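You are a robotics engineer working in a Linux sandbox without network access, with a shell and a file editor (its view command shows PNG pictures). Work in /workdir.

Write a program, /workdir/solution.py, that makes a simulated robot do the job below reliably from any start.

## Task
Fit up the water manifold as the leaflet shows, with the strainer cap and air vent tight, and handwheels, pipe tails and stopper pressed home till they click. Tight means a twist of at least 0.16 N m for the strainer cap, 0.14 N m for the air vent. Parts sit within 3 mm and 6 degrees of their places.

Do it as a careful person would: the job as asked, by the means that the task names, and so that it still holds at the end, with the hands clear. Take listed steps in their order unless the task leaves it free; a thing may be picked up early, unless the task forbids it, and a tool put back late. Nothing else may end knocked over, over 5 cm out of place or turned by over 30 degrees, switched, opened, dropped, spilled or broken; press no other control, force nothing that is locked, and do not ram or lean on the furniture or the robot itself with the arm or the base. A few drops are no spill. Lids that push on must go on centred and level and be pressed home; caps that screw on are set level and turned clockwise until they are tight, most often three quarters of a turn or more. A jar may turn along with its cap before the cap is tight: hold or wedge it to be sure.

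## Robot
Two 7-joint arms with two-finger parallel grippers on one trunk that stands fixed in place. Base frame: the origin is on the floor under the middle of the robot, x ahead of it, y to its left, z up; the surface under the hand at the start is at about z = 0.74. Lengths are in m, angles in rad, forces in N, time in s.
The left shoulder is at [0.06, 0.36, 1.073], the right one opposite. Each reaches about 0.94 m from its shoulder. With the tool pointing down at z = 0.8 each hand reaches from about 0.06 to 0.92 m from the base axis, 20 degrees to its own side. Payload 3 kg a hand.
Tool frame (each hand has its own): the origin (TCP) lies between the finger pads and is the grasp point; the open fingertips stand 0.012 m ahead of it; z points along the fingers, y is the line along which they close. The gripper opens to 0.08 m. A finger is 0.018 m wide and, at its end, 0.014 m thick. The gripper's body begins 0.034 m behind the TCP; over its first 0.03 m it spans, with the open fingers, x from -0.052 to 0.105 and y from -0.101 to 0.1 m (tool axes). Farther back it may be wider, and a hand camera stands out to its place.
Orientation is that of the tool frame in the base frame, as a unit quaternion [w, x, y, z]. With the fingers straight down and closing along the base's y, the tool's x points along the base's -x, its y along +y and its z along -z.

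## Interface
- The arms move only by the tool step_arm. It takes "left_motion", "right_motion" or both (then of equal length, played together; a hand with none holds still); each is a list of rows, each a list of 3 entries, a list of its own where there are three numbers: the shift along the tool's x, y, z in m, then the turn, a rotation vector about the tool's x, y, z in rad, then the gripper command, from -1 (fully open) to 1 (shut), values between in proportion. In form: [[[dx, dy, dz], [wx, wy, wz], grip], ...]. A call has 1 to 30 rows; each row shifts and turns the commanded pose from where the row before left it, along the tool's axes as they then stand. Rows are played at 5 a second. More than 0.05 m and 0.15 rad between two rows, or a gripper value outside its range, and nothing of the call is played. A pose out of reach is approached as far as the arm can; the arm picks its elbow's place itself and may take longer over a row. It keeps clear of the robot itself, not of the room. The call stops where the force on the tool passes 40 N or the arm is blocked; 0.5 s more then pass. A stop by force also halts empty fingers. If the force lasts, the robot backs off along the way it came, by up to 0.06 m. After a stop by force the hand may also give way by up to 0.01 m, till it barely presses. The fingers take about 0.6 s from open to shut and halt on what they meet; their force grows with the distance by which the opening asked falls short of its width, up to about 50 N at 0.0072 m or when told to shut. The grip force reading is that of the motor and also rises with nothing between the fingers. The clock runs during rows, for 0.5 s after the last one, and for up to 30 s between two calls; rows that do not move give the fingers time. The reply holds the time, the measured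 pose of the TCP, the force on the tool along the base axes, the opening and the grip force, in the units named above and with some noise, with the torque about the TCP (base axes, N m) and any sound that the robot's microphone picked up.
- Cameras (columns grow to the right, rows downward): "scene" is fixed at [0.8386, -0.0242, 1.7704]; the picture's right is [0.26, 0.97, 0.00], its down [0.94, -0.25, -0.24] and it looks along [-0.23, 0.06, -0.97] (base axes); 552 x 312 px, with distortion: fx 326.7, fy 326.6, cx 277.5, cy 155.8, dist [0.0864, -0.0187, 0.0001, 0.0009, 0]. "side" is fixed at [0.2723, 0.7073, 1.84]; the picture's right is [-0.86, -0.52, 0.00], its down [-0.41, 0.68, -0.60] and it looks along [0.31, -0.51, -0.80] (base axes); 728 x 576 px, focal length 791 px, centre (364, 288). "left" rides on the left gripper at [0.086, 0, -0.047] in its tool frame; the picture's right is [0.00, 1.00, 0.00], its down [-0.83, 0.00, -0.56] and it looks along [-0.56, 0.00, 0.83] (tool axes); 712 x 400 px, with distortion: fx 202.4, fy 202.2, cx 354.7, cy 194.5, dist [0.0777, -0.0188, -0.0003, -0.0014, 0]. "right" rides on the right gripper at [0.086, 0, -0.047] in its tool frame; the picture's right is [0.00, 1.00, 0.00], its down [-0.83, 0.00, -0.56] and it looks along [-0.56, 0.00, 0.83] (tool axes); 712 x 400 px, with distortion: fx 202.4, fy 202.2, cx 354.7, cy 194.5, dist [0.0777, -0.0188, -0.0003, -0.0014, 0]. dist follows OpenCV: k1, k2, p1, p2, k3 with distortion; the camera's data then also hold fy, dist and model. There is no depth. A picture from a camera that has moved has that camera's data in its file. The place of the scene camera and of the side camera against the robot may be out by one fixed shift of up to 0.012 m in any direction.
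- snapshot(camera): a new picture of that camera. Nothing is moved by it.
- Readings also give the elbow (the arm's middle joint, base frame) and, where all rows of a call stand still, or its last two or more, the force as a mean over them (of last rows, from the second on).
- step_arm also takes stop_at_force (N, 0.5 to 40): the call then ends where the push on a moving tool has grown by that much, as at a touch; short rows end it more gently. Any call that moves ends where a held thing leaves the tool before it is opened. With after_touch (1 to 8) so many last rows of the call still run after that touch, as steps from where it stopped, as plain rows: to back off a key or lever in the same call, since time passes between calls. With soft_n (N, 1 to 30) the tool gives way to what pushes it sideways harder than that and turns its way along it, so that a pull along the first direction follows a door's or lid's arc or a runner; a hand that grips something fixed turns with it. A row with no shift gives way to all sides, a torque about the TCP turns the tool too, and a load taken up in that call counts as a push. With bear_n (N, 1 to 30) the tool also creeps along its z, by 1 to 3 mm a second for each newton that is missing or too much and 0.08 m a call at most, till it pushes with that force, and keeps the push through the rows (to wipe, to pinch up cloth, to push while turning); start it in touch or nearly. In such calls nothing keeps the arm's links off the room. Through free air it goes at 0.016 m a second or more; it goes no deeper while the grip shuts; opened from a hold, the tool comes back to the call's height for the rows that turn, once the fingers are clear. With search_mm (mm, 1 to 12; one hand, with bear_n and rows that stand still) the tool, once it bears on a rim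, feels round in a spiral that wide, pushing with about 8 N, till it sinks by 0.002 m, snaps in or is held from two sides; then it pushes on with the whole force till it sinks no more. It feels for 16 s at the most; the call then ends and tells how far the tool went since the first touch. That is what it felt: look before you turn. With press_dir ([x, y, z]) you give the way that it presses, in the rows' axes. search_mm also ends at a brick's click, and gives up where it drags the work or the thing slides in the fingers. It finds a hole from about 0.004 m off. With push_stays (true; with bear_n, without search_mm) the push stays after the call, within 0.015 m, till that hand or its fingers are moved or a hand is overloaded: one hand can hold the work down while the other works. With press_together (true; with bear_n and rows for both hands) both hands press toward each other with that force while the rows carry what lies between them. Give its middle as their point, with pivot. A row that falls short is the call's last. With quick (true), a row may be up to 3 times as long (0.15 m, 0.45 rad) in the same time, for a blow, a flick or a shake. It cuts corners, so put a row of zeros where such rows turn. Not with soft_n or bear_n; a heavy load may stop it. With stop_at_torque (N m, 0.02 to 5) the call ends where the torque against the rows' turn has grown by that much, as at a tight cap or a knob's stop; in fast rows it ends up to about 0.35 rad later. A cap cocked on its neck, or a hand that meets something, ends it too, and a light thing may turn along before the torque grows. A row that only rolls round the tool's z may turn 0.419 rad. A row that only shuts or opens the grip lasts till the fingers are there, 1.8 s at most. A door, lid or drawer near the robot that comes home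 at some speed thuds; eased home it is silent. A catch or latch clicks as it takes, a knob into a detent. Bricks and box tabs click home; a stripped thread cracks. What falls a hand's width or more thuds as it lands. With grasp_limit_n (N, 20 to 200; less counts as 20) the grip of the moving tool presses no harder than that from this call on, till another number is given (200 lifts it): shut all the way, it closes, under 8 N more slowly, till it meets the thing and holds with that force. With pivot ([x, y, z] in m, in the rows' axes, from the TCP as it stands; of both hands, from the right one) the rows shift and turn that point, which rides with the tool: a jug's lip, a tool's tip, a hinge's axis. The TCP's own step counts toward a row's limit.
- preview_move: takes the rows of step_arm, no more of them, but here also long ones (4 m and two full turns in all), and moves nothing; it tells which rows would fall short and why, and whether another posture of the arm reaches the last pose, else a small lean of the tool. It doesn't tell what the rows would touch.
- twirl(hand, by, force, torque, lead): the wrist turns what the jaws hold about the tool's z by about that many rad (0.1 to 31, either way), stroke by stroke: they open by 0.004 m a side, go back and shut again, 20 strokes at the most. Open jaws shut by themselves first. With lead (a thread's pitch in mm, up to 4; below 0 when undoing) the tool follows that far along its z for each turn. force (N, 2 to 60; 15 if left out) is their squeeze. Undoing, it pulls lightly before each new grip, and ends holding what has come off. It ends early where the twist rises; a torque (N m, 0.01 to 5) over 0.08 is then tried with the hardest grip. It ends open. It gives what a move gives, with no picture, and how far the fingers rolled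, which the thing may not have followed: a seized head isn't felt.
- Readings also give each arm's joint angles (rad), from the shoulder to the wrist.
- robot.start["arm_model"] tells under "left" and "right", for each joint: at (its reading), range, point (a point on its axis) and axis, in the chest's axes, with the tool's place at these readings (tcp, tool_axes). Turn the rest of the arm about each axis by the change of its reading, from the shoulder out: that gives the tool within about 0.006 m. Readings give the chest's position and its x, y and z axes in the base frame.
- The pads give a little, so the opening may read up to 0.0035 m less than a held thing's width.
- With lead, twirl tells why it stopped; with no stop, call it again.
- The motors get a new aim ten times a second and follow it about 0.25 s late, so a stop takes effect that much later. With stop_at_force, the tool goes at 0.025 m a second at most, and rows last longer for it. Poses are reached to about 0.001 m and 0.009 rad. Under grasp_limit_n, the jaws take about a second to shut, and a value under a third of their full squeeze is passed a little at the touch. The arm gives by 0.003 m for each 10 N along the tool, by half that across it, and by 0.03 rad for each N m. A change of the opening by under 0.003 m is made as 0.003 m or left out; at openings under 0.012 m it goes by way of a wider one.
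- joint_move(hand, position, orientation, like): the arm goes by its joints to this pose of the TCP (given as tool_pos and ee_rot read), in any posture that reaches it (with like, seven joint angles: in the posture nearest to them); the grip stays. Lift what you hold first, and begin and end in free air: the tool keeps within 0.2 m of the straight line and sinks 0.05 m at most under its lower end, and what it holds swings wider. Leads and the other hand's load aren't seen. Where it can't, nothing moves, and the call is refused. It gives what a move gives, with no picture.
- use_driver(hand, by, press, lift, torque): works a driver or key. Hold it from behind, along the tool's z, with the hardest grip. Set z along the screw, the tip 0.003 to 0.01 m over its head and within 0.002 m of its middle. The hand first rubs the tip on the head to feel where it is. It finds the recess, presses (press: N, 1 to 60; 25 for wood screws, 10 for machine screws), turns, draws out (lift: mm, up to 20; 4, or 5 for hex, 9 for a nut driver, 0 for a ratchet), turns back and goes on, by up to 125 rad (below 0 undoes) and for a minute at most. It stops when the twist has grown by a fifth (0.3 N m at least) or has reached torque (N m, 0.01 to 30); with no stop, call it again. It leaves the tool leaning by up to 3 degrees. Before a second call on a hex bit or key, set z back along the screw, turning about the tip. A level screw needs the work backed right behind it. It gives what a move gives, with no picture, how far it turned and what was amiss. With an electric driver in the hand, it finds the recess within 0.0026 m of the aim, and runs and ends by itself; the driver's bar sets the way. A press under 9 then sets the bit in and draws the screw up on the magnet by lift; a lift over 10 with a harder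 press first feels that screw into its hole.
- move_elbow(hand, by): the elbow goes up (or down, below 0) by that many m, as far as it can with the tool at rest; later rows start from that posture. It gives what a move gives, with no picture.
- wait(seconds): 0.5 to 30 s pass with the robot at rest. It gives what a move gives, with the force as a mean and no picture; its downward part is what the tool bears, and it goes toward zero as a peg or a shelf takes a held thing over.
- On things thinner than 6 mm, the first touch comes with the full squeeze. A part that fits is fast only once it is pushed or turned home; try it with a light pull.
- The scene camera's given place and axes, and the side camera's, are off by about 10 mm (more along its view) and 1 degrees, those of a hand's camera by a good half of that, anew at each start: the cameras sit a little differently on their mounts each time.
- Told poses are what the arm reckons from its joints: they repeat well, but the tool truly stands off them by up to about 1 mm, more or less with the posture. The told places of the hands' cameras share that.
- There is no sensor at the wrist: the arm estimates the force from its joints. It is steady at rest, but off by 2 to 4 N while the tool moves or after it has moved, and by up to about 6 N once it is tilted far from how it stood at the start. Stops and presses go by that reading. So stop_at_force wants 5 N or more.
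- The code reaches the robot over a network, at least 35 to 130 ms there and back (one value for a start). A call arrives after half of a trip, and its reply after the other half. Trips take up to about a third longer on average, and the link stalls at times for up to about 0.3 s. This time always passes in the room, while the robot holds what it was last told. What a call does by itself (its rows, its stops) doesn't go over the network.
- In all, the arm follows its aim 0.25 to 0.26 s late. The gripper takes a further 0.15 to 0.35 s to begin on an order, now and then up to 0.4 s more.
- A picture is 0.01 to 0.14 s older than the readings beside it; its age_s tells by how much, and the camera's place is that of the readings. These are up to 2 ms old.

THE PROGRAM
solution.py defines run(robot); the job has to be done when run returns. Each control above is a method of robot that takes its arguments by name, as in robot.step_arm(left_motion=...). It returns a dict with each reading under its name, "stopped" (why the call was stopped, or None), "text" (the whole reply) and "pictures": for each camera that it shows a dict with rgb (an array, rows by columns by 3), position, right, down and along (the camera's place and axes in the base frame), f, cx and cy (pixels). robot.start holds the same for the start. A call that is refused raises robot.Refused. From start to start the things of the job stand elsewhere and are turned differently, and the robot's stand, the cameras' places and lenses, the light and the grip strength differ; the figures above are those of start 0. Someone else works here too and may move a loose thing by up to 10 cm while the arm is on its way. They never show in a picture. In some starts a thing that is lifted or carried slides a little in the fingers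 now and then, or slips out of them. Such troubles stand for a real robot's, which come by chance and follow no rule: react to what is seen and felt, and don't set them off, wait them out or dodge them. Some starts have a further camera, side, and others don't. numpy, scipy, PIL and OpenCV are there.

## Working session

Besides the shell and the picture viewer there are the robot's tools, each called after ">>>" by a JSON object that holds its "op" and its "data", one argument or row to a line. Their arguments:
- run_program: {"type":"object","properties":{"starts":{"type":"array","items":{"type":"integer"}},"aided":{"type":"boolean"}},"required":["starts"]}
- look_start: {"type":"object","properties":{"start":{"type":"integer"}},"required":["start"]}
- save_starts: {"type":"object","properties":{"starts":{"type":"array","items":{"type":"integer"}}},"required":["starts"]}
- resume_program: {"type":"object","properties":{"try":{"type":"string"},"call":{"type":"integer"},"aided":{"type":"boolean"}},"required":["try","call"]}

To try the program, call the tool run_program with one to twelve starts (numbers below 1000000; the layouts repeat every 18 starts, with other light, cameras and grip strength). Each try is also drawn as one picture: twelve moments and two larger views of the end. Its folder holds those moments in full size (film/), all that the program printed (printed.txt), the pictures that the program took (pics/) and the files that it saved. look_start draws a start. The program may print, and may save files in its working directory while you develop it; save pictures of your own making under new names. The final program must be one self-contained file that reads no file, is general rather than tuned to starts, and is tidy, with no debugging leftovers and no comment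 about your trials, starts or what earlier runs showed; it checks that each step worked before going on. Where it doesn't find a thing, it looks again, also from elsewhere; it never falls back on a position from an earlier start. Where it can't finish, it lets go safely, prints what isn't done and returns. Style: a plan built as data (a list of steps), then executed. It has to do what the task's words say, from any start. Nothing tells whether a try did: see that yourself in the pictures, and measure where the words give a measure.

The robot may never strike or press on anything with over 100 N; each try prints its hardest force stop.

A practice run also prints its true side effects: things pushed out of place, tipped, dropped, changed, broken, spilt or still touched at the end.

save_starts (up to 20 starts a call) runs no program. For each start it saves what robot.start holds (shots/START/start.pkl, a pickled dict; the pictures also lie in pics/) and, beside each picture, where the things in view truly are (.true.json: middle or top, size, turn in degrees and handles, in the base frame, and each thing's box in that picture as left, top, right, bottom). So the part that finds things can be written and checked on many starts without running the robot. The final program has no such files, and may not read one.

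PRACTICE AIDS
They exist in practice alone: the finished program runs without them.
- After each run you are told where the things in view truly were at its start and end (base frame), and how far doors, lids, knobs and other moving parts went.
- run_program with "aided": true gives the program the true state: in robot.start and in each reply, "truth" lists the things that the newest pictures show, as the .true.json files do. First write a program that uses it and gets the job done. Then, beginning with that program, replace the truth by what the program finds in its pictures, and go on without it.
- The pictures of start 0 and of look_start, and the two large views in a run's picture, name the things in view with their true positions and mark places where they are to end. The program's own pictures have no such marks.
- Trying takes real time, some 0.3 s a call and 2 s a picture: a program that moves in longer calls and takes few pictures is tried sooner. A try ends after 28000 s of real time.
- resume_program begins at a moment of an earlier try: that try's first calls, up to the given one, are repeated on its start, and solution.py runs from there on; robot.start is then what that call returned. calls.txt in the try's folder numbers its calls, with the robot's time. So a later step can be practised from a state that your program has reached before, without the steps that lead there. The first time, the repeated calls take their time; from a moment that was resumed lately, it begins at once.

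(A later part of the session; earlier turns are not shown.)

```bash
cd /workdir && cat src/b_view.py src/c_shapes.py
```

```text
# ---------------------------------------------------------------- pictures

# Each colour is a few clusters: share, then middle and spread of
# (log red/green, log blue/green, log green) once the table's wood looks like WOOD.
WOOD = np.array([210.0, 180.0, 160.0], np.float32)
COLOURS = {
    "wood": [(0.45, 0.18, -0.16, 5.18, 0.025, 0.035, 0.13), (0.5, 0.14, -0.10, 5.24, 0.02, 0.03, 0.12),
             (0.1, 0.18, -0.17, 4.75, 0.04, 0.05, 0.25)],
    "board": [(0.1, -0.19, -0.10, 4.55, 0.04, 0.035, 0.25), (0.9, -0.17, -0.08, 4.99, 0.035, 0.035, 0.17)],
    "white": [(0.2, 0.04, 0.0, 5.05, 0.035, 0.05, 0.13), (0.8, 0.04, 0.03, 5.38, 0.025, 0.035, 0.15)],
    "grey": [(0.1, -0.17, -0.11, 4.09, 0.05, 0.04, 0.18), (0.45, -0.11, -0.07, 4.37, 0.05, 0.035, 0.17)],
    "dun": [(0.08, 0.125, -0.10, 4.53, 0.035, 0.035, 0.13)],
    "black": [(0.3, -0.12, -0.06, 3.5, 0.07, 0.07, 0.26), (0.15, 0.01, 0.0, 3.7, 0.06, 0.05, 0.3),
              (0.6, 0.04, 0.04, 4.35, 0.04, 0.04, 0.27)],
    "brass": [(0.2, 0.0, -0.61, 4.37, 0.06, 0.10, 0.2), (0.08, 0.34, -0.79, 4.41, 0.05, 0.13, 0.21),
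              (0.2, 0.27, -0.57, 4.74, 0.04, 0.07, 0.2), (0.38, 0.22, -0.48, 5.08, 0.04, 0.05, 0.21),
              (0.14, 0.09, -0.29, 5.46, 0.04, 0.12, 0.12)],
    "bore": [(0.3, 0.45, -0.8, 3.4, 0.12, 0.3, 0.3)],
    "blue": [(0.6, -0.48, 0.56, 4.29, 0.12, 0.08, 0.35), (0.4, -0.26, 0.44, 4.4, 0.09, 0.08, 0.4)],
    "green": [(0.5, -0.76, -0.60, 4.5, 0.11, 0.07, 0.35), (0.5, -0.57, -0.46, 4.85, 0.10, 0.07, 0.3)],
    "yellow": [(0.6, 0.29, -1.39, 4.8, 0.05, 0.18, 0.28), (0.3, 0.26, -1.04, 4.96, 0.04, 0.12, 0.3),
               (0.15, 0.17, -0.75, 5.35, 0.05, 0.14, 0.16)],
    "red": [(0.6, 0.71, -0.54, 4.31, 0.12, 0.17, 0.46), (0.3, 0.8, -0.05, 3.9, 0.2, 0.1, 0.35)],
    "neutral": [],
}
# Edges, shade and highlights of the first colour pass for the second, which then counts this much.
KIN = {("yellow", "brass"): 0.75, ("yellow", "bore"): 0.7, ("brass", "yellow"): 0.3, ("black", "grey"): 0.55, ("grey", "black"): 0.5,
       ("grey", "dun"): 1.0, ("neutral", "white"): 1.0, ("neutral", "black"): 1.0, ("neutral", "grey"): 1.0}
SHADE = {name: index for index, name in enumerate(COLOURS)}


class Camera:
    """What is learnt about a hand camera: how it sits on the hand and how it tints."""

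    def __init__(self):
        self.told_place = np.array([0.086, 0.0, -0.047])
        self.told_axes = frame(np.array([-0.562, 0, 0.827]), np.array([0, 1.0, 0]))
        self.mount = np.zeros(6)
        self.tint = np.ones(3, np.float32)
        self.exposure = 1.0


class View:
    """One picture of a hand camera, with the pose and opening of that hand."""

    def __init__(self, picture, camera, opening):
        self.camera, self.opening = camera, opening
        self.rgb = np.asarray(picture["rgb"])
        self.focal = np.array([picture["f"], picture.get("fy", picture["f"])])
        self.centre = np.array([picture["cx"], picture["cy"]])
        self.dist = picture.get("dist", [0.0] * 5)
        self.told_place = np.array(picture["position"], float)
        u, _, vt = np.linalg.svd(np.array([picture["right"], picture["down"], picture["along"]]).T)
        self.told_axes = u @ vt
        self.nearest = np.full(self.rgb.shape[:2], np.inf, np.float32)
        self.remount()

    def remount(self):
        self.place = self.told_place + self.told_axes @ self.camera.mount[:3]
        self.axes = self.told_axes @ turn(self.camera.mount[3:])
        self.tool_axes = self.told_axes @ self.camera.told_axes.T
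        self.tool_place = self.told_place - self.tool_axes @ self.camera.told_place

    def _bend(self, x, y):
        k1, k2, p1, p2 = self.dist[:4]
        r2 = np.minimum(x * x + y * y, 4.2)
        return 1 + k1 * r2 + k2 * r2 * r2, 2 * p1 * x * y + p2 * (r2 + 2 * x * x), p1 * (r2 + 2 * y * y) + 2 * p2 * x * y

    def project(self, points):
        local = (points - self.place) @ self.axes
        depth = np.maximum(local[..., 2], 1e-3)
        x, y = np.clip(local[..., 0] / depth, -5, 5), np.clip(local[..., 1] / depth, -5, 5)
        scale, dx, dy = self._bend(x, y)
        return np.stack([x * scale + dx, y * scale + dy], -1) * self.focal + self.centre

    def rays(self, pixels):
        """Directions in the camera's axes."""
        bent = (pixels - self.centre) / self.focal
        x, y = bent[..., 0], bent[..., 1]
        for _ in range(12):
            scale, dx, dy = self._bend(x, y)
            x, y = (bent[..., 0] - dx) / scale, (bent[..., 1] - dy) / scale
        return np.stack([x, y, np.ones_like(x)], -1)

    def table_colours(self):
        """The colours seen in the direction of the table."""
        spots = grid(np.arange(0.45, 0.85, 0.005), np.arange(-0.5, 0.5, 0.005), [TABLE])
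        pixels = self.project(spots.reshape(-1, 3))
        return self.rgb[self.cells(pixels[self.free[self.cells(pixels)] > 0])].astype(np.float32)

    @cached_property
    def free(self):
        """1 where the picture shows the room and not the hand itself."""
        mask = np.zeros(self.rgb.shape[:2], np.uint8)
        mask[2:-2, 2:-2] = 1
        hidden = finger_boxes(self.opening) + [((-0.02, y, -0.05), (0.022, y + 0.03, -0.032)) for y in np.arange(-0.12, 0.1, 0.03)]
        for low, high in hidden:
            corners = grid(*zip(np.subtract(low, 0.7 * MM), np.add(high, 0.7 * MM))).reshape(-1, 3)
            pixels = self.project(self.tool_place + corners @ self.tool_axes.T)
            cv2.fillConvexPoly(mask, cv2.convexHull(np.round(pixels).astype(np.int32)), 0)
        return mask

    @cached_property
    def shades(self):
        """For each pixel, how likely each colour is, from 0 to 255."""
        seen = self.table_colours()
        wood = seen[wood_like(seen / self.camera.tint)]
        if len(wood) > 600:
            self.camera.exposure = float(np.median(wood[:, 1]) / WOOD[1])
        smooth = cv2.GaussianBlur(self.rgb, (0, 0), 0.6).astype(np.float32)
        red, green, blue = cv2.split(np.log(smooth / (self.camera.tint * self.camera.exposure) + 8))
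        warmth, coolness = red - green, blue - green
        burnt = smooth[..., 0] > 250
        likely = np.zeros((len(COLOURS),) + green.shape, np.float32)
        for name, clusters in COLOURS.items():
            for share, *numbers in clusters:
                traits = np.where(burnt, np.maximum(warmth, numbers[0]), warmth), coolness, green
                apart = 1 + sum(((t - m) / s) ** 2 for t, m, s in zip(traits, numbers[:3], numbers[3:])) / 6
                likely[SHADE[name]] += share / math.prod(numbers[3:]) / (np.square(np.square(apart)) * np.sqrt(apart))
        likely *= 255 / (likely.sum(0) + 1e-3)
        shades = likely.copy()
        for (name, kin), share in KIN.items():
            shades[SHADE[name]] += share * likely[SHADE[kin]]
        return shades.astype(np.uint8)

    @cached_property
    def slopes(self):
        """How fast the colour changes from column to column, and from row to row."""
        smooth = np.log(cv2.GaussianBlur(self.rgb.astype(np.float32), (0, 0), 0.8) + 20)
        return cv2.Sobel(smooth, -1, 1, 0) / 8, cv2.Sobel(smooth, -1, 0, 1) / 8

    def screen(self, skin):
        """Notes how near the things with these points on their skins stand, since they hide what is behind them."""
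        self.nearest[:] = np.inf
        distance = np.linalg.norm(skin - self.place, axis=1)
        ahead = np.flatnonzero((skin - self.place) @ self.axes[:, 2] > 0.4 * distance)
        ahead = ahead[np.argsort(-distance[ahead])]
        for pixel, far in zip(np.round(self.project(skin[ahead])).astype(int).tolist(), distance[ahead].tolist()):
            cv2.circle(self.nearest, pixel, int(2.5 + 0.55 / far), far, -1)

    def shows(self, points):
        cells = self.cells(self.project(points))
        return (self.free[cells] > 0) & (np.linalg.norm(points - self.place, axis=-1) < self.nearest[cells] + 0.012)

    def cells(self, pixels):
        """Row and column indices of these pixels; those outside fall on the picture's masked border."""
        whole = (pixels + 0.5).astype(np.int32)
        return np.clip(whole[..., 1], 0, self.rgb.shape[0] - 1), np.clip(whole[..., 0], 0, self.rgb.shape[1] - 1)


def finger_boxes(opening):
    """The fingers as boxes (lowest and highest corner) in the tool's axes."""
    boxes = []
    for inner, outer, back, front in ((0, 0.0145, -0.008, 0.0125), (0.002, 0.021, -0.020, -0.008), (0.002, 0.027, -0.036, -0.020)):
        for side in (1, -1):
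            low, high = sorted(side * (opening / 2 + y) for y in (inner, outer))
            boxes.append(((-0.010, low, back), (0.010, high, front)))
    return boxes


def sample(image, pixels):
    """The image at these (column, row) places, zero outside it."""
    flat = pixels.reshape(-1, 2).astype(np.float32)
    rows = np.resize(flat, (len(flat) // 1000 + 1, 1000, 2))
    values = cv2.remap(image, rows, None, cv2.INTER_LINEAR)
    return values.reshape((-1,) + image.shape[2:])[:len(flat)].reshape(pixels.shape[:-1] + image.shape[2:])


def wood_like(rgb):
    red, green, blue = np.moveaxis(rgb.astype(np.float32), -1, 0)
    return (red > 1.07 * green) & (red < 1.3 * green) & (blue > 0.75 * green) & (blue < 0.98 * green) & (green > 95)


def grain_map(view, table):
    """The table's grain as seen from above, and where the view shows it well."""
    pixels = view.project(table)
    column, row = pixels[..., 0], pixels[..., 1]
    offset = table - view.place
    distance = np.linalg.norm(offset, axis=-1)
    good = (abs(column - 356) < 336) & (row > 3) & (row < 340) & ((row < 245) | (abs(column - 356) < 50))
    good &= (offset @ view.axes[:, 2] > 0.5 * distance) & (-offset[..., 2] > 0.55 * distance)
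    rgb = sample(view.rgb, pixels)
    good &= cv2.blur((wood_like(rgb / view.camera.tint) | (rgb[..., 0] > 250)).astype(np.float32), (15, 15)) > 0.6
    grey = np.log(rgb.mean(-1, dtype=np.float32) + 10)
    grain = cv2.GaussianBlur(grey, (0, 0), 1) - cv2.GaussianBlur(grey, (0, 0), 5)
    return grain, cv2.erode(good.astype(np.uint8), np.ones((31, 31), np.uint8))


def grain_matches(views, reach):
    """Pairs of rays from two views to the same spot of the table."""
    table = grid(np.arange(0.28, 1.0, MM), np.arange(-0.66, 0.66, MM), [TABLE])[:, :, 0]
    maps = [grain_map(view, table) for view in views]
    half, edge, found = 12, 12 + reach, []
    for i, (grain, good) in enumerate(maps):
        corners = cv2.goodFeaturesToTrack(grain, 80, 0.02, 20, mask=good, blockSize=9)
        for c, r in [] if corners is None else corners.reshape(-1, 2).astype(int):
            if min(r, c) < edge or r >= grain.shape[0] - edge or c >= grain.shape[1] - edge:
                continue
            patch = grain[r - half:r + half + 1, c - half:c + half + 1]
            for j, (other, other_good) in enumerate(maps):
                if j == i or not other_good[r, c]:
                    continue
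                fit = cv2.matchTemplate(other[r - edge:r + edge + 1, c - edge:c + edge + 1], patch, cv2.TM_CCOEFF_NORMED)
                _, best, _, (b, a) = cv2.minMaxLoc(fit)
                if best > 0.78 and min(a, b) > 0 and max(a, b) < 2 * reach:
                    shift = [a + peak_offset(*fit[a - 1:a + 2, b]) - reach, b + peak_offset(*fit[a, b - 1:b + 2]) - reach, 0]
                    found.append((i, j, views[i].project(table[r, c]), views[j].project(table[r, c] + np.array(shift) * MM)))
    if len(found) < 40:
        raise Trouble("too little of the table's grain was seen to set up the cameras")
    first, second, here, there = (np.array(column) for column in zip(*found))
    for k, view in enumerate(views):
        here[first == k] = view.rays(here[first == k])[:, :2]
        there[second == k] = view.rays(there[second == k])[:, :2]
    return (first, np.c_[here, np.ones(len(here))]), (second, np.c_[there, np.ones(len(there))])


def peak_offset(before, at, after):
    return 0.5 * (before - after) / np.minimum(before - 2 * at + after, -1e-9)


def calibrate(views, cameras):
    """Finds how the cameras sit on their mounts: the table's grain must coincide in all views."""
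    def on_table(index, rays):
        places = np.array([view.place for view in views])[index]
        rays = np.einsum("nij,nj->ni", np.array([view.axes for view in views])[index], rays)
        return places[:, :2] + rays[:, :2] * ((TABLE - places[:, 2]) / rays[:, 2])[:, None]

    def residuals(mounts, pairs):
        for camera, mount in zip(cameras, mounts.reshape(-1, 6)):
            camera.mount = mount
        for view in views:
            view.remount()
        return np.r_[softened((on_table(*pairs[0]) - on_table(*pairs[1])).ravel() / (0.4 * MM)), mounts / 0.01]

    mounts = np.zeros(6 * len(cameras))
    for reach in (28, 6, 4):
        pairs = grain_matches(views, reach)
        mounts = least_squares(residuals, mounts, args=(pairs,), x_scale=1e-3, max_nfev=30).x
        residuals(mounts, pairs)
    return pairs, np.median(abs(on_table(*pairs[0]) - on_table(*pairs[1])))


def balance(views, cameras):
    """Finds each camera's colour cast from the wood of the table, the commonest warm colour in view."""
    for camera in cameras:
        seen = np.vstack([view.table_colours() for view in views if view.camera is camera])
        seen = seen[(seen.max(1) < 250) & (seen[:, 1] > 90)]
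        warmth = seen[:, 0] / (seen[:, 2] + 1)
        wood = (warmth > np.quantile(warmth, 0.5)) & (warmth < np.quantile(warmth, 0.85))
        for _ in range(3):
            camera.tint = np.median(seen[wood] / seen[wood, 1:2], 0) / (WOOD / WOOD[1])
            wood = wood_like(seen / camera.tint)


# ---------------------------------------------------------------- shapes, and fitting them to pictures

@dataclass
class Probes:
    """Points on edges, the way out across each edge, and the colour that lies inside."""
    points: np.ndarray
    normals: np.ndarray
    shades: np.ndarray

    def __add__(self, other):
        return Probes(np.vstack([self.points, other.points]), np.vstack([self.normals, other.normals]),
                      np.r_[self.shades, other.shades].astype(int))

    def __getitem__(self, keep):
        return Probes(self.points[keep], self.normals[keep], self.shades[keep])

    def moved(self, place, axes):
        return Probes(place + self.points @ axes.T, self.normals @ axes.T, self.shades)


NO_PROBES = Probes(np.zeros((0, 3)), np.zeros((0, 3)), np.zeros(0, int))


def edge_probes(points, tangents, outward, colour, eye):
    normals = unit(np.cross(tangents, points - eye))
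    normals *= np.sign(np.sum(normals * outward, -1, keepdims=True))
    return Probes(points, normals, np.full(len(points), SHADE[colour]))


def circle(radius, spacing):
    """Directions from the middle to evenly spaced points of a level circle."""
    angles = np.linspace(0, 2 * math.pi, max(10, int(2 * math.pi * radius / spacing)), endpoint=False) + 0.1
    return np.column_stack([np.cos(angles), np.sin(angles), np.zeros(len(angles))])


def ring_probes(middle, radius, colour, eye, outward=1):
    radial = circle(radius, 2.5 * MM)
    return edge_probes(middle + radius * radial, np.cross(UP, radial), outward * radial, colour, eye)


def outline_probes(corners, colour, eye, spacing=6 * MM):
    """Probes along the sides of a flat convex polygon."""
    probes = NO_PROBES
    for start, end in zip(corners, np.roll(corners, -1, 0)):
        length = np.linalg.norm(end - start)
        points = start + np.arange(spacing, length - spacing / 2, spacing)[:, None] * unit(end - start)
        probes += edge_probes(points, unit(end - start), (start + end) / 2 - corners.mean(0), colour, eye)
    return probes


class Turned:
    """A solid of revolution about z with its foot at the origin, given in mm.

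    bands: (low, its radius, high, its radius, colour); "own" stands for the part's own colour.
    marks: rings on the end faces, as (height, radius, colour inside).
    rims: sharp edges, as (height, radius).
    lying: the angles at which its axis rises when it lies on its side.
    grip, give: the heights at which it is held to be fitted, and to be handed to the other hand.
    """

    def __init__(self, bands, marks=(), rims=(), lying=(0,), grip=0, give=0):
        self.grip, self.give, self.rims = grip * MM, give * MM, np.array(rims) * MM
        self.bands = np.array([band[:4] for band in bands]) * MM
        self.colours = [band[4] for band in bands]
        self.marks = [(height * MM, radius * MM, colour) for height, radius, colour in marks]
        self.length = self.bands[-1, 2]
        self.radius = self.bands[:, [1, 3]].max()
        self.lying = [math.radians(rise) for rise in lying]
        self.skin = np.vstack([height * UP + radius * circle(radius, 4 * MM)
                               for low, r0, high, r1 in self.bands
                               for height, radius in np.linspace((low, r0), (high, r1), 2 + int((high - low) / (5 * MM)))])

    def radii(self, heights):
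        return np.interp(heights, self.bands[:, [0, 2]].ravel(), self.bands[:, [1, 3]].ravel())

    def lowest(self, rise):
        """How far the solid reaches under its foot's middle when its axis rises by this sine."""
        heights, radii = self.bands[:, [0, 2]], self.bands[:, [1, 3]]
        return np.max(radii * math.sqrt(max(0.0, 1 - rise * rise)) - heights * rise)

    def blocks(self, eye, points, share=9.0):
        """Whether the line from the eye to each point meets the solid within this share of the way."""
        low, r0, high, r1 = self.bands.T
        way = points - eye
        down = np.where(abs(way[:, 2:]) < 1e-9, 1e-9, way[:, 2:])
        enter, leave = np.sort([(low - eye[2]) / down, (high - eye[2]) / down], axis=0)
        slope = (r1 - r0) / (high - low)
        start, growth = r0 + slope * (eye[2] - low), slope * down
        a = np.sum(way[:, :2] ** 2, 1, keepdims=True) - growth ** 2
        b = (way[:, :2] @ eye[:2])[:, None] - start * growth
        c = eye[:2] @ eye[:2] - start ** 2
        leave = np.minimum(leave, share)
        nearest = np.clip(-b / np.maximum(a, 1e-12), enter, leave)
        return np.any([((a * t + 2 * b) * t + c < 0) & (enter < leave) for t in (enter, leave, nearest)], axis=(0, 2))

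    def silhouette(self, eye, own):
        facing, far = unit(eye * [1, 1, 0] + [1e-9, 0, 0]), math.hypot(*eye[:2]) + 1e-9
        rows = []
        for (low, r0, high, r1), colour in zip(self.bands, self.colours):
            shade = SHADE[own if colour == "own" else colour]
            for height, radius in ((low, r0), (high, r1)):
                radial = circle(radius, 3 * MM)
                rows.append((height * UP + radius * radial, np.cross(UP, radial), shade))
            slope = (r1 - r0) / (high - low)
            cosine = (r0 + slope * (eye[2] - low)) / far
            heights = np.arange(low + 1.5 * MM, high - MM, 3 * MM)[:, None]
            for side in (1, -1) if abs(cosine) < 1 else ():
                radial = cosine * facing + side * math.sqrt(1 - cosine ** 2) * np.cross(UP, facing)
                points = heights * UP + (r0 + slope * (heights - low)) * radial
                rows.append((points, np.tile(UP + slope * radial, (len(points), 1)), shade))
        points, tangents = (np.vstack([row[k] for row in rows]) for k in (0, 1))
        shades = np.concatenate([np.full(len(row[0]), row[2]) for row in rows])
        normals = unit(np.cross(tangents, points - eye))
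        both = Probes(points, normals, shades) + Probes(points, -normals, shades)
        return both[~self.blocks(eye, both.points + 0.1 * MM * both.normals)]

    def creases(self, eye):
        """Probes on the sharp rims that face the eye."""
        probes = sum((ring_probes(height * UP, radius, "white", eye) for height, radius in self.rims), NO_PROBES)
        return probes[~self.blocks(eye, probes.points, 0.985)]

    def markings(self, eye):
        probes = NO_PROBES
        for height, radius, colour in self.marks:
            if unit(eye - height * UP)[2] * (1 if height > 0 else -1) > 0.3:
                probes += ring_probes(height * UP, radius, colour, eye)
        return probes


def pixel_size(view, probes):
    """Where the probes lie in the picture, and how far a metre along their normals goes there."""
    pixels = view.project(probes.points)
    return pixels, (view.project(probes.points + 1e-4 * probes.normals) - pixels) / 1e-4


def agreement(view, probes, shifts):
    """For each shift of the probes: the sum of (their colour inside minus outside), and how many were in view."""
    if len(probes.points) == 0:
        return np.zeros((2, len(shifts)))
    pixels, across = pixel_size(view, probes)
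    step = unit(across) * np.maximum(2.0, 1.6 * MM * np.linalg.norm(across, axis=1, keepdims=True))
    middle = probes.points.mean(0)
    pixels = pixels + (view.project(middle + shifts) - view.project(middle))[:, None]
    inner, outer = view.cells(pixels - step), view.cells(pixels + step)
    seen = view.free[inner] & view.free[outer] & (np.linalg.norm(probes.points - view.place, axis=1) < view.nearest[inner] + 0.012)
    contrast = view.shades[(probes.shades,) + inner].astype(np.float32) - view.shades[(probes.shades,) + outer]
    return np.array([(contrast * seen).sum(1) / 255, seen.sum(1)])


def sharpness(view, probes, shifts):
    """For each shift of the probes: how much of them lies on edges of any colour, from 0 to 1."""
    across = unit(pixel_size(view, probes)[1])
    pixels = view.project(probes.points + shifts[:, None])
    sideways, downward = (sample(slope, pixels) for slope in view.slopes)
    over = np.linalg.norm(sideways * across[:, :1] + downward * across[:, 1:], axis=-1)
    beside = np.linalg.norm(sideways * across[:, 1:] - downward * across[:, :1], axis=-1)
    seen = view.free[view.cells(pixels)]
    return np.sum(seen * np.maximum(over - 1.5 * beside, 0) / (over + 0.06), axis=1) / (seen.sum(1) + 15.0)


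def find_edges(view, probes, reach):
    """For each probe: how far along its normal the edge lies (m), the pixels to a metre, and a weight."""
    pixels, across = pixel_size(view, probes)
    scale = np.linalg.norm(across, axis=1)
    steps = np.arange(-reach - 2.5, reach + 2.6, 0.5)
    line = pixels[:, None] + steps[:, None] * unit(across)[:, None]
    along = unit(across)[:, None, ::-1] * [1, -1]
    colours = sum(sample(view.rgb, line + k * along).astype(np.float32) for k in (-1, 0, 1)) / 3
    cells = view.cells(line)
    shade = view.shades[(probes.shades[:, None],) + cells] / 255
    change = np.linalg.norm(colours[:, 6:-4] + colours[:, 7:-3] - colours[:, 4:-6] - colours[:, 3:-7], axis=-1) / 2
    drop = np.clip(shade[:, :-10] + shade[:, 2:-8] - shade[:, 10:] - shade[:, 8:-2], 0, 2) / 2
    drop *= view.free[cells][:, :-10] & view.free[cells][:, 10:]
    peaks = (change[:, 1:-1] >= change[:, :-2]) & (change[:, 1:-1] > change[:, 2:])
    merit = (np.sqrt(change) * drop * np.exp(-0.5 * (steps[5:-5] / reach) ** 2))[:, 1:-1] * peaks
    best, each = merit.argmax(1) + 1, np.arange(len(merit))
    offset = steps[5 + best] + 0.5 * np.clip(peak_offset(*(change[each, best + k] for k in (-1, 0, 1))), -1, 1)
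    weight = (merit[each, best - 1] > 0) * drop[each, best] * np.minimum(1, change[each, best] / 25)
    return offset / np.maximum(scale, 1), scale, weight * (drop[each, best] > 0.3)


def refine(views, probes_from, place, axes, spread, reaches=(6, 3, 2), pivot=np.zeros(3)):
    """Moves a thing till its edges lie on the edges in the pictures.

    probes_from(eye) gives the probes in the thing's own axes. The columns of spread are the shifts
    and turns (about the pivot) that are open to it, each as large as it is expected to be.
    """
    middle, amounts, moved = place + axes @ pivot, np.zeros(spread.shape[1]), (place, axes)
    for reach in reaches:
        rows, gaps, weights = [], [], []
        for view in views:
            probes = probes_from((view.place - moved[0]) @ moved[1]).moved(*moved)
            probes = probes[view.shows(probes.points)]
            if len(probes.points):
                offset, scale, weight = find_edges(view, probes, reach)
                lever = probes.points - moved[0] - moved[1] @ pivot
                rows.append(np.c_[probes.normals, np.cross(lever, probes.normals)] @ spread * scale[:, None])
                gaps.append(offset * scale + rows[-1] @ amounts)
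                weights.append(weight * min(1.0, 25 / max(weight.sum(), 1)) / 0.4 ** 2)
        if rows:
            rows, gaps, weights = np.vstack(rows), np.concatenate(gaps), np.concatenate(weights)
            for width in reach * np.array([1, 0.7, 0.5, 0.35, 0.3, 0.3]):
                trust = weights / (1 + ((gaps - rows @ amounts) / width) ** 2)
                amounts = np.linalg.solve((rows.T * trust) @ rows + np.eye(len(amounts)), (rows.T * trust) @ gaps)
            new_axes = turn(spread[3:] @ amounts) @ axes
            moved = middle + spread[:3] @ amounts - new_axes @ pivot, new_axes
    return moved


def freedom(shifts, turns, axes=np.eye(3)):
    """A spread for refine: expected shifts (mm) along these axes and turns (degrees) about them."""
    spread = np.zeros((6, 6))
    spread[:3, :3], spread[3:, 3:] = axes * np.array(shifts) * MM, axes * np.radians(turns)
    return spread
```

```bash
cd /workdir && cat dev/hooks.py dev/lg.sh dev/load.py dev/ed.py dev/t_mm.py; ls dev; ls runs
```

```text
# ======== development hooks (not part of the final program)
import pickle as _pk, time as _time, traceback as _tb
np.set_printoptions(precision=2, suppress=True, linewidth=220)
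_G = dict(n=0, calls=0, depth=0, truth=None, fitter=None)
def _log(*a): print(f"[{_G['calls']}|{_G['fitter'].rig.reply['time'] if _G['fitter'] else 0:.0f}]" + ' ' * _G['depth'], *a)
def _ps(p): return 'None' if p is None else f"{p.place*1e3} z{p.axis}"
def _tool(p): return f"{np.round(p.place*1e3,1)} yaw {math.degrees(math.atan2(-p.axes[1,0],-p.axes[0,0])):.0f} tilt {math.degrees(math.acos(np.clip(-p.axes[2,2],-1,1))):.1f}"
_call = Rig.call
def _c(self, control, **k):
    _G['calls'] += 1
    r = _call(self, control, **k)
    h = k.get('hand') or ('left' if 'left_motion' in k else 'right')
    opts = {a: b for a, b in k.items() if 'motion' not in a and a not in ('hand', 'press_dir')}
    t = [l[:150] for l in r['text'].split('\n') if not l.startswith(('left_', 'right_', 'chest', 'time', 'stops so far')) and 'joints allow' not in l]
    t = [l.split(':')[0] + ' FORCE' if 'force on the tool changed by as much' in l else l for l in t]
    if (opts or t) and not (control == 'move_elbow'):
        _log('  .', control, h, opts, np.array(r[h + '_tool_pos']) * 1e3, 'F', r[h + '_contact_force'], 'o', r[h + '_opening'], t)
    return r
Rig.call = _c
class _Spy:
    def __init__(s, robot): s.robot = robot; s.start = robot.start; s.Refused = robot.Refused
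    def __getattr__(s, n): return getattr(s.robot, n)
    def snapshot(s, **k):
        r = s.robot.snapshot(**k); _G['calls'] += 1; _G['truth'] = r.get('truth'); _G['pic'] = r['pictures'][k['camera']]
        return r
_look = Arm.look
def _l(self):
    v = _look(self); v.n = _G['n']; _G['n'] += 1
    p = dict(_G['pic']); p['jpg'] = cv2.imencode('.png', p.pop('rgb'))[1]
    sc = _G['fitter'].scene
    _pk.dump(dict(pic=p, hand=self.hand, opening=v.opening, cam=dict(self.camera.__dict__), truth=_G['truth'], call=_G['calls'], reading=(v.reading.place, v.reading.axes),
                  held=self.held and (self.held.name, self.hold.place, self.hold.axes), manifold=sc.manifold and (sc.manifold.place, sc.manifold.axes),
                  parts={q.name: (q.pose.place, q.pose.axes) for q in sc.parts if q.pose}), open(f'w{v.n:03d}.pkl', 'wb'))
    return v
Arm.look = _l
def _true(part, c):
    kind = 'handwheel' if 'wheel' in part.name else 'pipe tail' if 'tail' in part.name else 'blanking stopper' if 'stopper' in part.name else part.name
    T = [t for t in _G['truth'] or [] if t['name'] == kind]
    if not T: return ''
    t = min(T, key=lambda t: np.linalg.norm(c - t['centre'])); return f"| vs truth {(c - t['centre']) * 1e3} tilt {t['tilt']}"
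def _wrap(cls, name, before=None, after=None):
    f = getattr(cls, name)
    def g(self, *a, **k):
        if before: _log(name, before(self, *a, **k))
        _G['depth'] += 1
        try: r = f(self, *a, **k)
        finally: _G['depth'] -= 1
        if after: _log(name, '->', after(r, self, *a, **k))
        return r
    setattr(cls, name, g)
_wrap(Fitter, 'fit', lambda s, st: '==================== ' + st.part)
_wrap(Fitter, 'survey', lambda s, *a: '', lambda r, s, *a: f"manifold {_ps(s.scene.manifold)} " + '; '.join(f"{p.name} {None if p.pose is None else np.round(p.middle()*1e3).tolist()}" for p in s.scene.loose()))
_wrap(Fitter, 'confirm', None, lambda r, s, arm, p: f"w{_G['n']-1} {r} {_ps(p.pose)} {_true(p, p.middle()) if p.pose else ''}")
_wrap(Fitter, 'take', lambda s, g, p: f"{g.arm.hand} {p.name} {_tool(g.tool)} cost {g.cost:.1f} w {g.width*1e3:.0f}/{g.opening*1e3:.0f}")
_wrap(Fitter, 'put_down', lambda s, arm, nxt: f"{arm.hand} for {nxt.hand}", lambda r, s, arm, nxt: _tool(arm.pose))
_wrap(Fitter, 'hand_over', lambda s, g: g.hand)
_wrap(Planner, 'handing', None, lambda r, s, *a: f"{_tool(r[0])} take {_tool(r[1])}")
_wrap(Fitter, 'check_hold', None, lambda r, s, arm, v: f"w{v.n} {'SLID' if r else 'ok'} hold {_ps(arm.hold)} {_true(arm.held, arm.held.middle(Pose(v.tool_place, v.tool_axes) @ arm.hold))}")
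_wrap(Fitter, 'measure_manifold', None, lambda r, s, arm, v: f"w{v.n} {fit_score([v], manifold_probes, r):.2f} {r.place*1e3} yaw {math.degrees(math.atan2(r.axes[1,0], r.axes[0,0])):.2f} off {arm.offset*1e3}")
_wrap(Fitter, 'depth', None, lambda r, s, arm, m: f"{r*1e3:.1f} lateral {((arm.pose @ arm.hold).place - m)[:2]*1e3} {_tool(arm.pose)}")
_wrap(Fitter, 'check_seated', None, lambda r, s, arm, st: f"w{_G['n']-1} {_true(s.parts[st.part], s.parts[st.part].middle())}")
_init = Fitter.__init__
def _i(self, robot): _init(self, robot); _G['fitter'] = self
Fitter.__init__ = _i
_run = run
def run(robot):
    import sys, io
    out = sys.stdout
    class Tee:
        def write(s, t): f.write(t); f.flush()
        def flush(s): pass
    f = open('log.txt', 'w'); sys.stdout = Tee()
    try: _run(_Spy(robot))
    except Exception: print(_tb.format_exc())
    finally: sys.stdout = out; f.close()
    print('\n'.join([l.rstrip()[:160] for l in open('log.txt') if not l.startswith('[')][-8:]))
# usage: lg.sh run start [from-pattern] [lines]
f=$(ls -d /workdir/runs/$(printf %03d $1)_start$2)/log.txt
sed -n "/${3:-.}/,\$p" $f | grep -v "{} .*\['stops so far[^']*'\]$" | sed "s/'stops so far[^']*',\? \?//" | uniq | sed -e 's/step_arm //; s/stop_at_force/saf/; s/ \+/ /g; s/stopped in row/row/; s/ (left hand)//; s/ (right hand)//; s/measure_manifold/mm/; s/ off \[.*//; s/ z\[0. 0. 1.\]//; s/| vs truth/T/' | cut -c1-${W:-170} | head -${4:-60}
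import glob,pickle,os,sys,types,time
import numpy as np
np.set_printoptions(precision=3,suppress=True,linewidth=200)
def source(): return ''.join(open(f).read() for f in sorted(glob.glob('/workdir/src/*.py')))
S=types.ModuleType('S'); sys.modules['S']=S
open('/workdir/tmp/_src.py','w').write(source())
exec(compile(source(),'/workdir/tmp/_src.py','exec'),S.__dict__)
def folder(n): return glob.glob(f'/workdir/runs/00[78]_start{n}')[0]
def load(n,cal=True):
    cams={h:S.Camera() for h in S.HANDS}; d=folder(n)
    if cal:
        c=pickle.load(open(d+'/cal.pkl','rb'))
        for h in cams: cams[h].__dict__.update(c[h])
    vs=[]
    for f in sorted(glob.glob(d+'/v*.pkl')):
        h='left' if '_left' in os.path.basename(f) else 'right'
        v=S.View(pickle.load(open(f,'rb')),cams[h],0.08); v.name=os.path.basename(f)[1:-4]; v.hand=h; vs.append(v)
    if cal: S.balance([v for v in vs if 'sur' in v.name],cams.values())
    T=[]
    for t in pickle.load(open(d+'/truth.pkl','rb')):
        if not any(u['name']==t['name'] and np.linalg.norm(np.subtract(u['centre'],t['centre']))<0.012 for u in T): T.append(t)
    return cams,vs,T
import cv2
PAL=np.array([(120,170,220),(150,160,80),(255,255,255),(130,130,130),(0,0,0),(0,0,0),(0,120,170),(90,0,90),(255,0,0),(0,220,0),(0,255,255),(0,0,255),(0,0,0)],np.float32)
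def classpic(v): return (np.einsum('chw,ck->hwk',v.shades/255.,PAL)*(0.6+0.4*v.free[...,None])+(1-v.free[...,None])*np.array([90,0,90])).astype(np.uint8)
def sheet(ims,cols,path='/workdir/tmp/a.png',scale=1):
    H=max(a.shape[0] for a in ims);W=max(a.shape[1] for a in ims)
    ims=[np.pad(a,((0,H-a.shape[0]),(0,W-a.shape[1]),(0,0))) for a in ims]
    while len(ims)%cols: ims.append(np.zeros_like(ims[0]))
    a=np.vstack([np.hstack(ims[i:i+cols]) for i in range(0,len(ims),cols)])
    cv2.imwrite(path,a if scale==1 else cv2.resize(a,None,fx=scale,fy=scale,interpolation=cv2.INTER_AREA))
def kind(p): return 'handwheel' if 'wheel' in p.name else 'pipe tail' if 'tail' in p.name else 'blanking stopper' if 'stopper' in p.name else p.name
def nearest_truth(p,T):
    c=p.middle(); t=min([t for t in T if t['name']==kind(p)],key=lambda t:np.linalg.norm(c-t['centre'])); return t,(c-t['centre'])*1e3,np.degrees(np.arccos(p.pose.axis[2]))
def overlay(v,pr,k=6,half=48,centre=None,reach=2):
    uv=v.project(pr.points); c=np.round(uv.mean(0) if centre is None else v.project(centre)).astype(int)
    im=cv2.getRectSubPix(v.rgb[...,::-1].copy(),(2*half+1,2*half+1),tuple(map(float,c))); im=cv2.resize(im,None,fx=k,fy=k,interpolation=cv2.INTER_CUBIC)
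    for u in uv: cv2.circle(im,tuple(np.round(((u-c+half+0.5)*k-0.5)).astype(int).tolist()),1,(255,0,255),-1)
    return im

def run_dir(r): return glob.glob(f'/workdir/runs/{int(str(r).split("s")[0]):03d}_start{str(r).split("s")[1] if "s" in str(r) else "*"}')[0]
_cams={}
def W(r,n):
    """view n of run r, with .rec = the record"""
    d=pickle.load(open(f'{run_dir(r)}/w{n:03d}.pkl','rb'))
    key=(r,d['hand'])
    if key not in _cams:
        c=S.Camera()
        for f in sorted(glob.glob(run_dir(r)+'/w*.pkl'))[14:]:
            e=pickle.load(open(f,'rb'))
            if e['hand']==d['hand']: c.__dict__.update(e['cam']); break
        else:
            if os.path.exists(run_dir(r)+'/cams.pkl'): c.__dict__.update(pickle.load(open(run_dir(r)+'/cams.pkl','rb'))[d['hand']])
        _cams[key]=c
    p=dict(d['pic']); p['rgb']=cv2.imdecode(p.pop('jpg'),1)
    v=S.View(p,_cams[key],d['opening']); v.rec=d; v.n=n; v.hand=d['hand']; v.reading=S.Pose(*d['reading'])
    return v
def nviews(r): return len(glob.glob(run_dir(r)+'/w*.pkl'))
def scene_of(v):
    sc=S.Scene(S.make_parts())
    if v.rec['manifold']: sc.manifold=S.Pose(*v.rec['manifold'])
    for p in sc.parts:
        if p.name in v.rec['parts']: p.pose=S.Pose(*v.rec['parts'][p.name])
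    return sc
def part_named(name): return next(p for p in S.make_parts() if p.name==name)
def crop(v,point,half=48,k=4,cls=False):
    c=v.project(np.array(point)); im=classpic(v) if cls else v.rgb[...,::-1].copy()
    im=cv2.getRectSubPix(im,(2*half+1,2*half+1),tuple(map(float,np.round(c)))); im=cv2.resize(im,None,fx=k,fy=k,interpolation=cv2.INTER_CUBIC)
    cv2.putText(im,str(getattr(v,'n','')),(3,14),0,0.5,(0,0,255),1); return im
def bgr(v):
    im=v.rgb[...,::-1].copy(); cv2.putText(im,str(getattr(v,'n','')),(3,14),0,0.5,(0,0,255),1); return im
def truth_of(v,name): return [t for t in v.rec['truth'] or [] if t['name']==name]
def skins(v):
    m=S.Pose(*v.rec['manifold']); out=[m@S.MANIFOLD_SKIN]+[S.Pose(*q)@part_named(k).shape.skin for k,q in v.rec['parts'].items()]
    if v.rec['held']: name,pl,ax=v.rec['held']; out.append(S.Pose(v.tool_place,v.tool_axes)@S.Pose(pl,ax)@part_named(name).shape.skin)
    return np.vstack(out)
def sub(f,a,b):
    f='/workdir/'+f; s=open(f).read(); assert s.count(a)==1,(f,a,s.count(a)); open(f,'w').write(s.replace(a,b))
from load import *
import re
MM=S.MM
rng=np.random.default_rng(0)
def sides(v,m):
    eye=m.inverse()@v.place; pr=S.outline_probes(S.PLATE,'neutral',eye); out=[]
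    for keep in (pr.points[:,0]>0.154,pr.points[:,0]<-0.154,pr.points[:,1]>0.084,pr.points[:,1]<-0.084):
        a=S.agreement(v,pr[keep].moved(m.place,m.axes),np.zeros((1,3)))[:,0]; out.append((a[0]+3)/(a[1]+5))
    return np.array(out)
for r in sys.argv[1:]:
    ns=sorted({int(x) for x in re.findall(r'(?:measure_manifold|check_hold) -> w(\d+)',open(run_dir(r)+'/log.txt').read())})
    for n in ns:
        v=W(r,n); m=S.Pose(*v.rec['manifold']); T=truth_of(v,'water manifold')
        if np.linalg.norm((v.tool_place-m.place)[:2])>0.14 or v.tool_axes[2,2]>-0.8 or not T: continue
        base=skins(v); nm=len(S.MANIFOLD_SKIN)
        def meas(m0):
            sk=base.copy(); sk[:nm]=m0@S.MANIFOLD_SKIN; v.screen(sk)
            return S.Pose(*S.refine([v],S.manifold_probes,m0.place,m0.axes,S.freedom((4,4,0.5),(0.15,0.15,2)),(9,5,3,2)))
        s=meas(m); good=sides(v,s); sc=S.fit_score([v],S.manifold_probes,s); bad=[]
        for k in range(12):
            d=S.level(rng.uniform(0,6.3) if k>3 else np.arctan2(m.axes[1,0],m.axes[0,0])+k*np.pi/2)*rng.uniform(0.015,0.1); q=meas(m.shifted(d))
            if np.linalg.norm(q.place-s.place)>0.003: bad.append((round(float(sides(v,q).min()),2),round(float(S.fit_score([v],S.manifold_probes,q)),2)))
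        print(r,n,'H' if v.rec['held'] else ' ',((s.place-T[0]['centre'])[:2]*1e3).round(1),f'{sc:.2f}',good.round(2),'bad',max(bad),max(b[1] for b in bad))
base.py
cal0.py
e1.py
e2.py
e3.py
e4.py
e5.py
e6.py
e7.py
ed.py
geo0.py
geo1.py
geo2.py
hooks.py
lay.py
lg.sh
load.py
mont.py
par.sh
pk.py
t_big.py
t_cal.py
t_col.py
t_gmm.py
t_hold.py
t_mm.py
t_mount.py
t_parts.py
t_rim.py
x.py
002_start0
003_start6
004_start6
005_start6
006_start6
007_start18
007_start19
007_start20
007_start21
007_start22
007_start23
007_start24
007_start25
007_start26
008_start27
008_start28
008_start29
008_start30
008_start31
008_start32
008_start33
008_start34
008_start35
009_start6
010_start3
011_start3
011_start6
012_start2
012_start3
012_start5
012_start6
013_start3
014_start3
015_start3
016_start3
```

```bash
cd /workdir && cat dev/par.sh dev/t_parts.py; ls start0/pics; ls runs/012_start3 | head -20; cat runs/012_start3/calls.txt | sed -n 55,85p | cut -c1-200
```

```text
export OMP_NUM_THREADS=1 OPENBLAS_NUM_THREADS=1; cd /workdir/dev
python $1 $(seq 18 26) > ../tmp/o1 2>&1 & sleep 1; python $1 $(seq 27 35) > ../tmp/o2 2>&1; wait; cat ../tmp/o1 ../tmp/o2
from load import *
for n in map(int,sys.argv[1:]):
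    cams,vs,T=load(n); sur=[v for v in vs if 'sur' in v.name]; t=time.time()
    sc=S.Scene(S.make_parts()); keep={}
    f0=sc.find; sc.find=lambda *a: keep.update(o=f0(*a))
    sc.read(sur); out=[]; worst=0; low=(9,); gap=(9,)
    for p in sc.parts:
        o=sorted([(s,q) for s,pp,q in keep['o'] if pp is p],key=lambda e:-e[0])
        if p.pose is None: out.append(f'{p.name} MISSING {[round(float(s),2) for s,q in o[:3]]}'); continue
        tr,e,tilt=nearest_truth(p,T); s=[s for s,q in o if q is p.pose][0]
        alt=max([s for s,q in o if np.linalg.norm(p.middle(q)-p.middle())>0.008 or q.axis@p.pose.axis<0.9]+[0])
        worst=max(worst,np.linalg.norm(e)); low=min(low,(round(float(s),2),p.name)); gap=min(gap,(round(float(s-alt),2),p.name))
        if np.linalg.norm(e)>3 or abs(tilt-tr['tilt'])>4: out.append(f'{p.name} e{e.round(1)} tilt {tilt:.0f}/{tr["tilt"]} s{s:.2f}/{alt:.2f}')
    print(n,f'{time.time()-t:.0f}s worst {worst:.1f} low',low,'gap',gap,len(sc.clutter),out,flush=True)
    del sc.find; pickle.dump(sc,open(folder(n)+'/scene.pkl','wb'))
000_left.json
000_left.png
000_right.json
000_right.png
000_scene.json
000_scene.png
000_side.json
000_side.png
calls.txt
film
film.png
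log.txt
pics
printed.txt
solution.py
w000.pkl
w001.pkl
w002.pkl
w003.pkl
w004.pkl
w005.pkl
w006.pkl
w007.pkl
w008.pkl
w009.pkl
w010.pkl
w011.pkl
w012.pkl
55 112.5 s step_arm
56 114.2 s step_arm
57 114.2 s snapshot
58 115.4 s step_arm
59 118.6 s step_arm
60 118.7 s snapshot
61 120.8 s step_arm
62 121.9 s step_arm
63 123.8 s step_arm
64 125.5 s step_arm
65 126.7 s step_arm
66 130.3 s step_arm
67 130.4 s snapshot
68 131.6 s step_arm
69 132.6 s step_arm
70 134.0 s step_arm
71 135.1 s twirl
72 136.7 s step_arm
73 137.8 s step_arm
74 139.0 s step_arm
75 143.1 s step_arm
76 143.2 s snapshot
77 144.8 s step_arm
78 144.8 s snapshot
79 147.4 s step_arm
80 147.5 s snapshot
81 152.9 s step_arm
82 152.9 s snapshot
83 155.9 s step_arm
84 156.0 s snapshot
85 158.4 s step_arm
```

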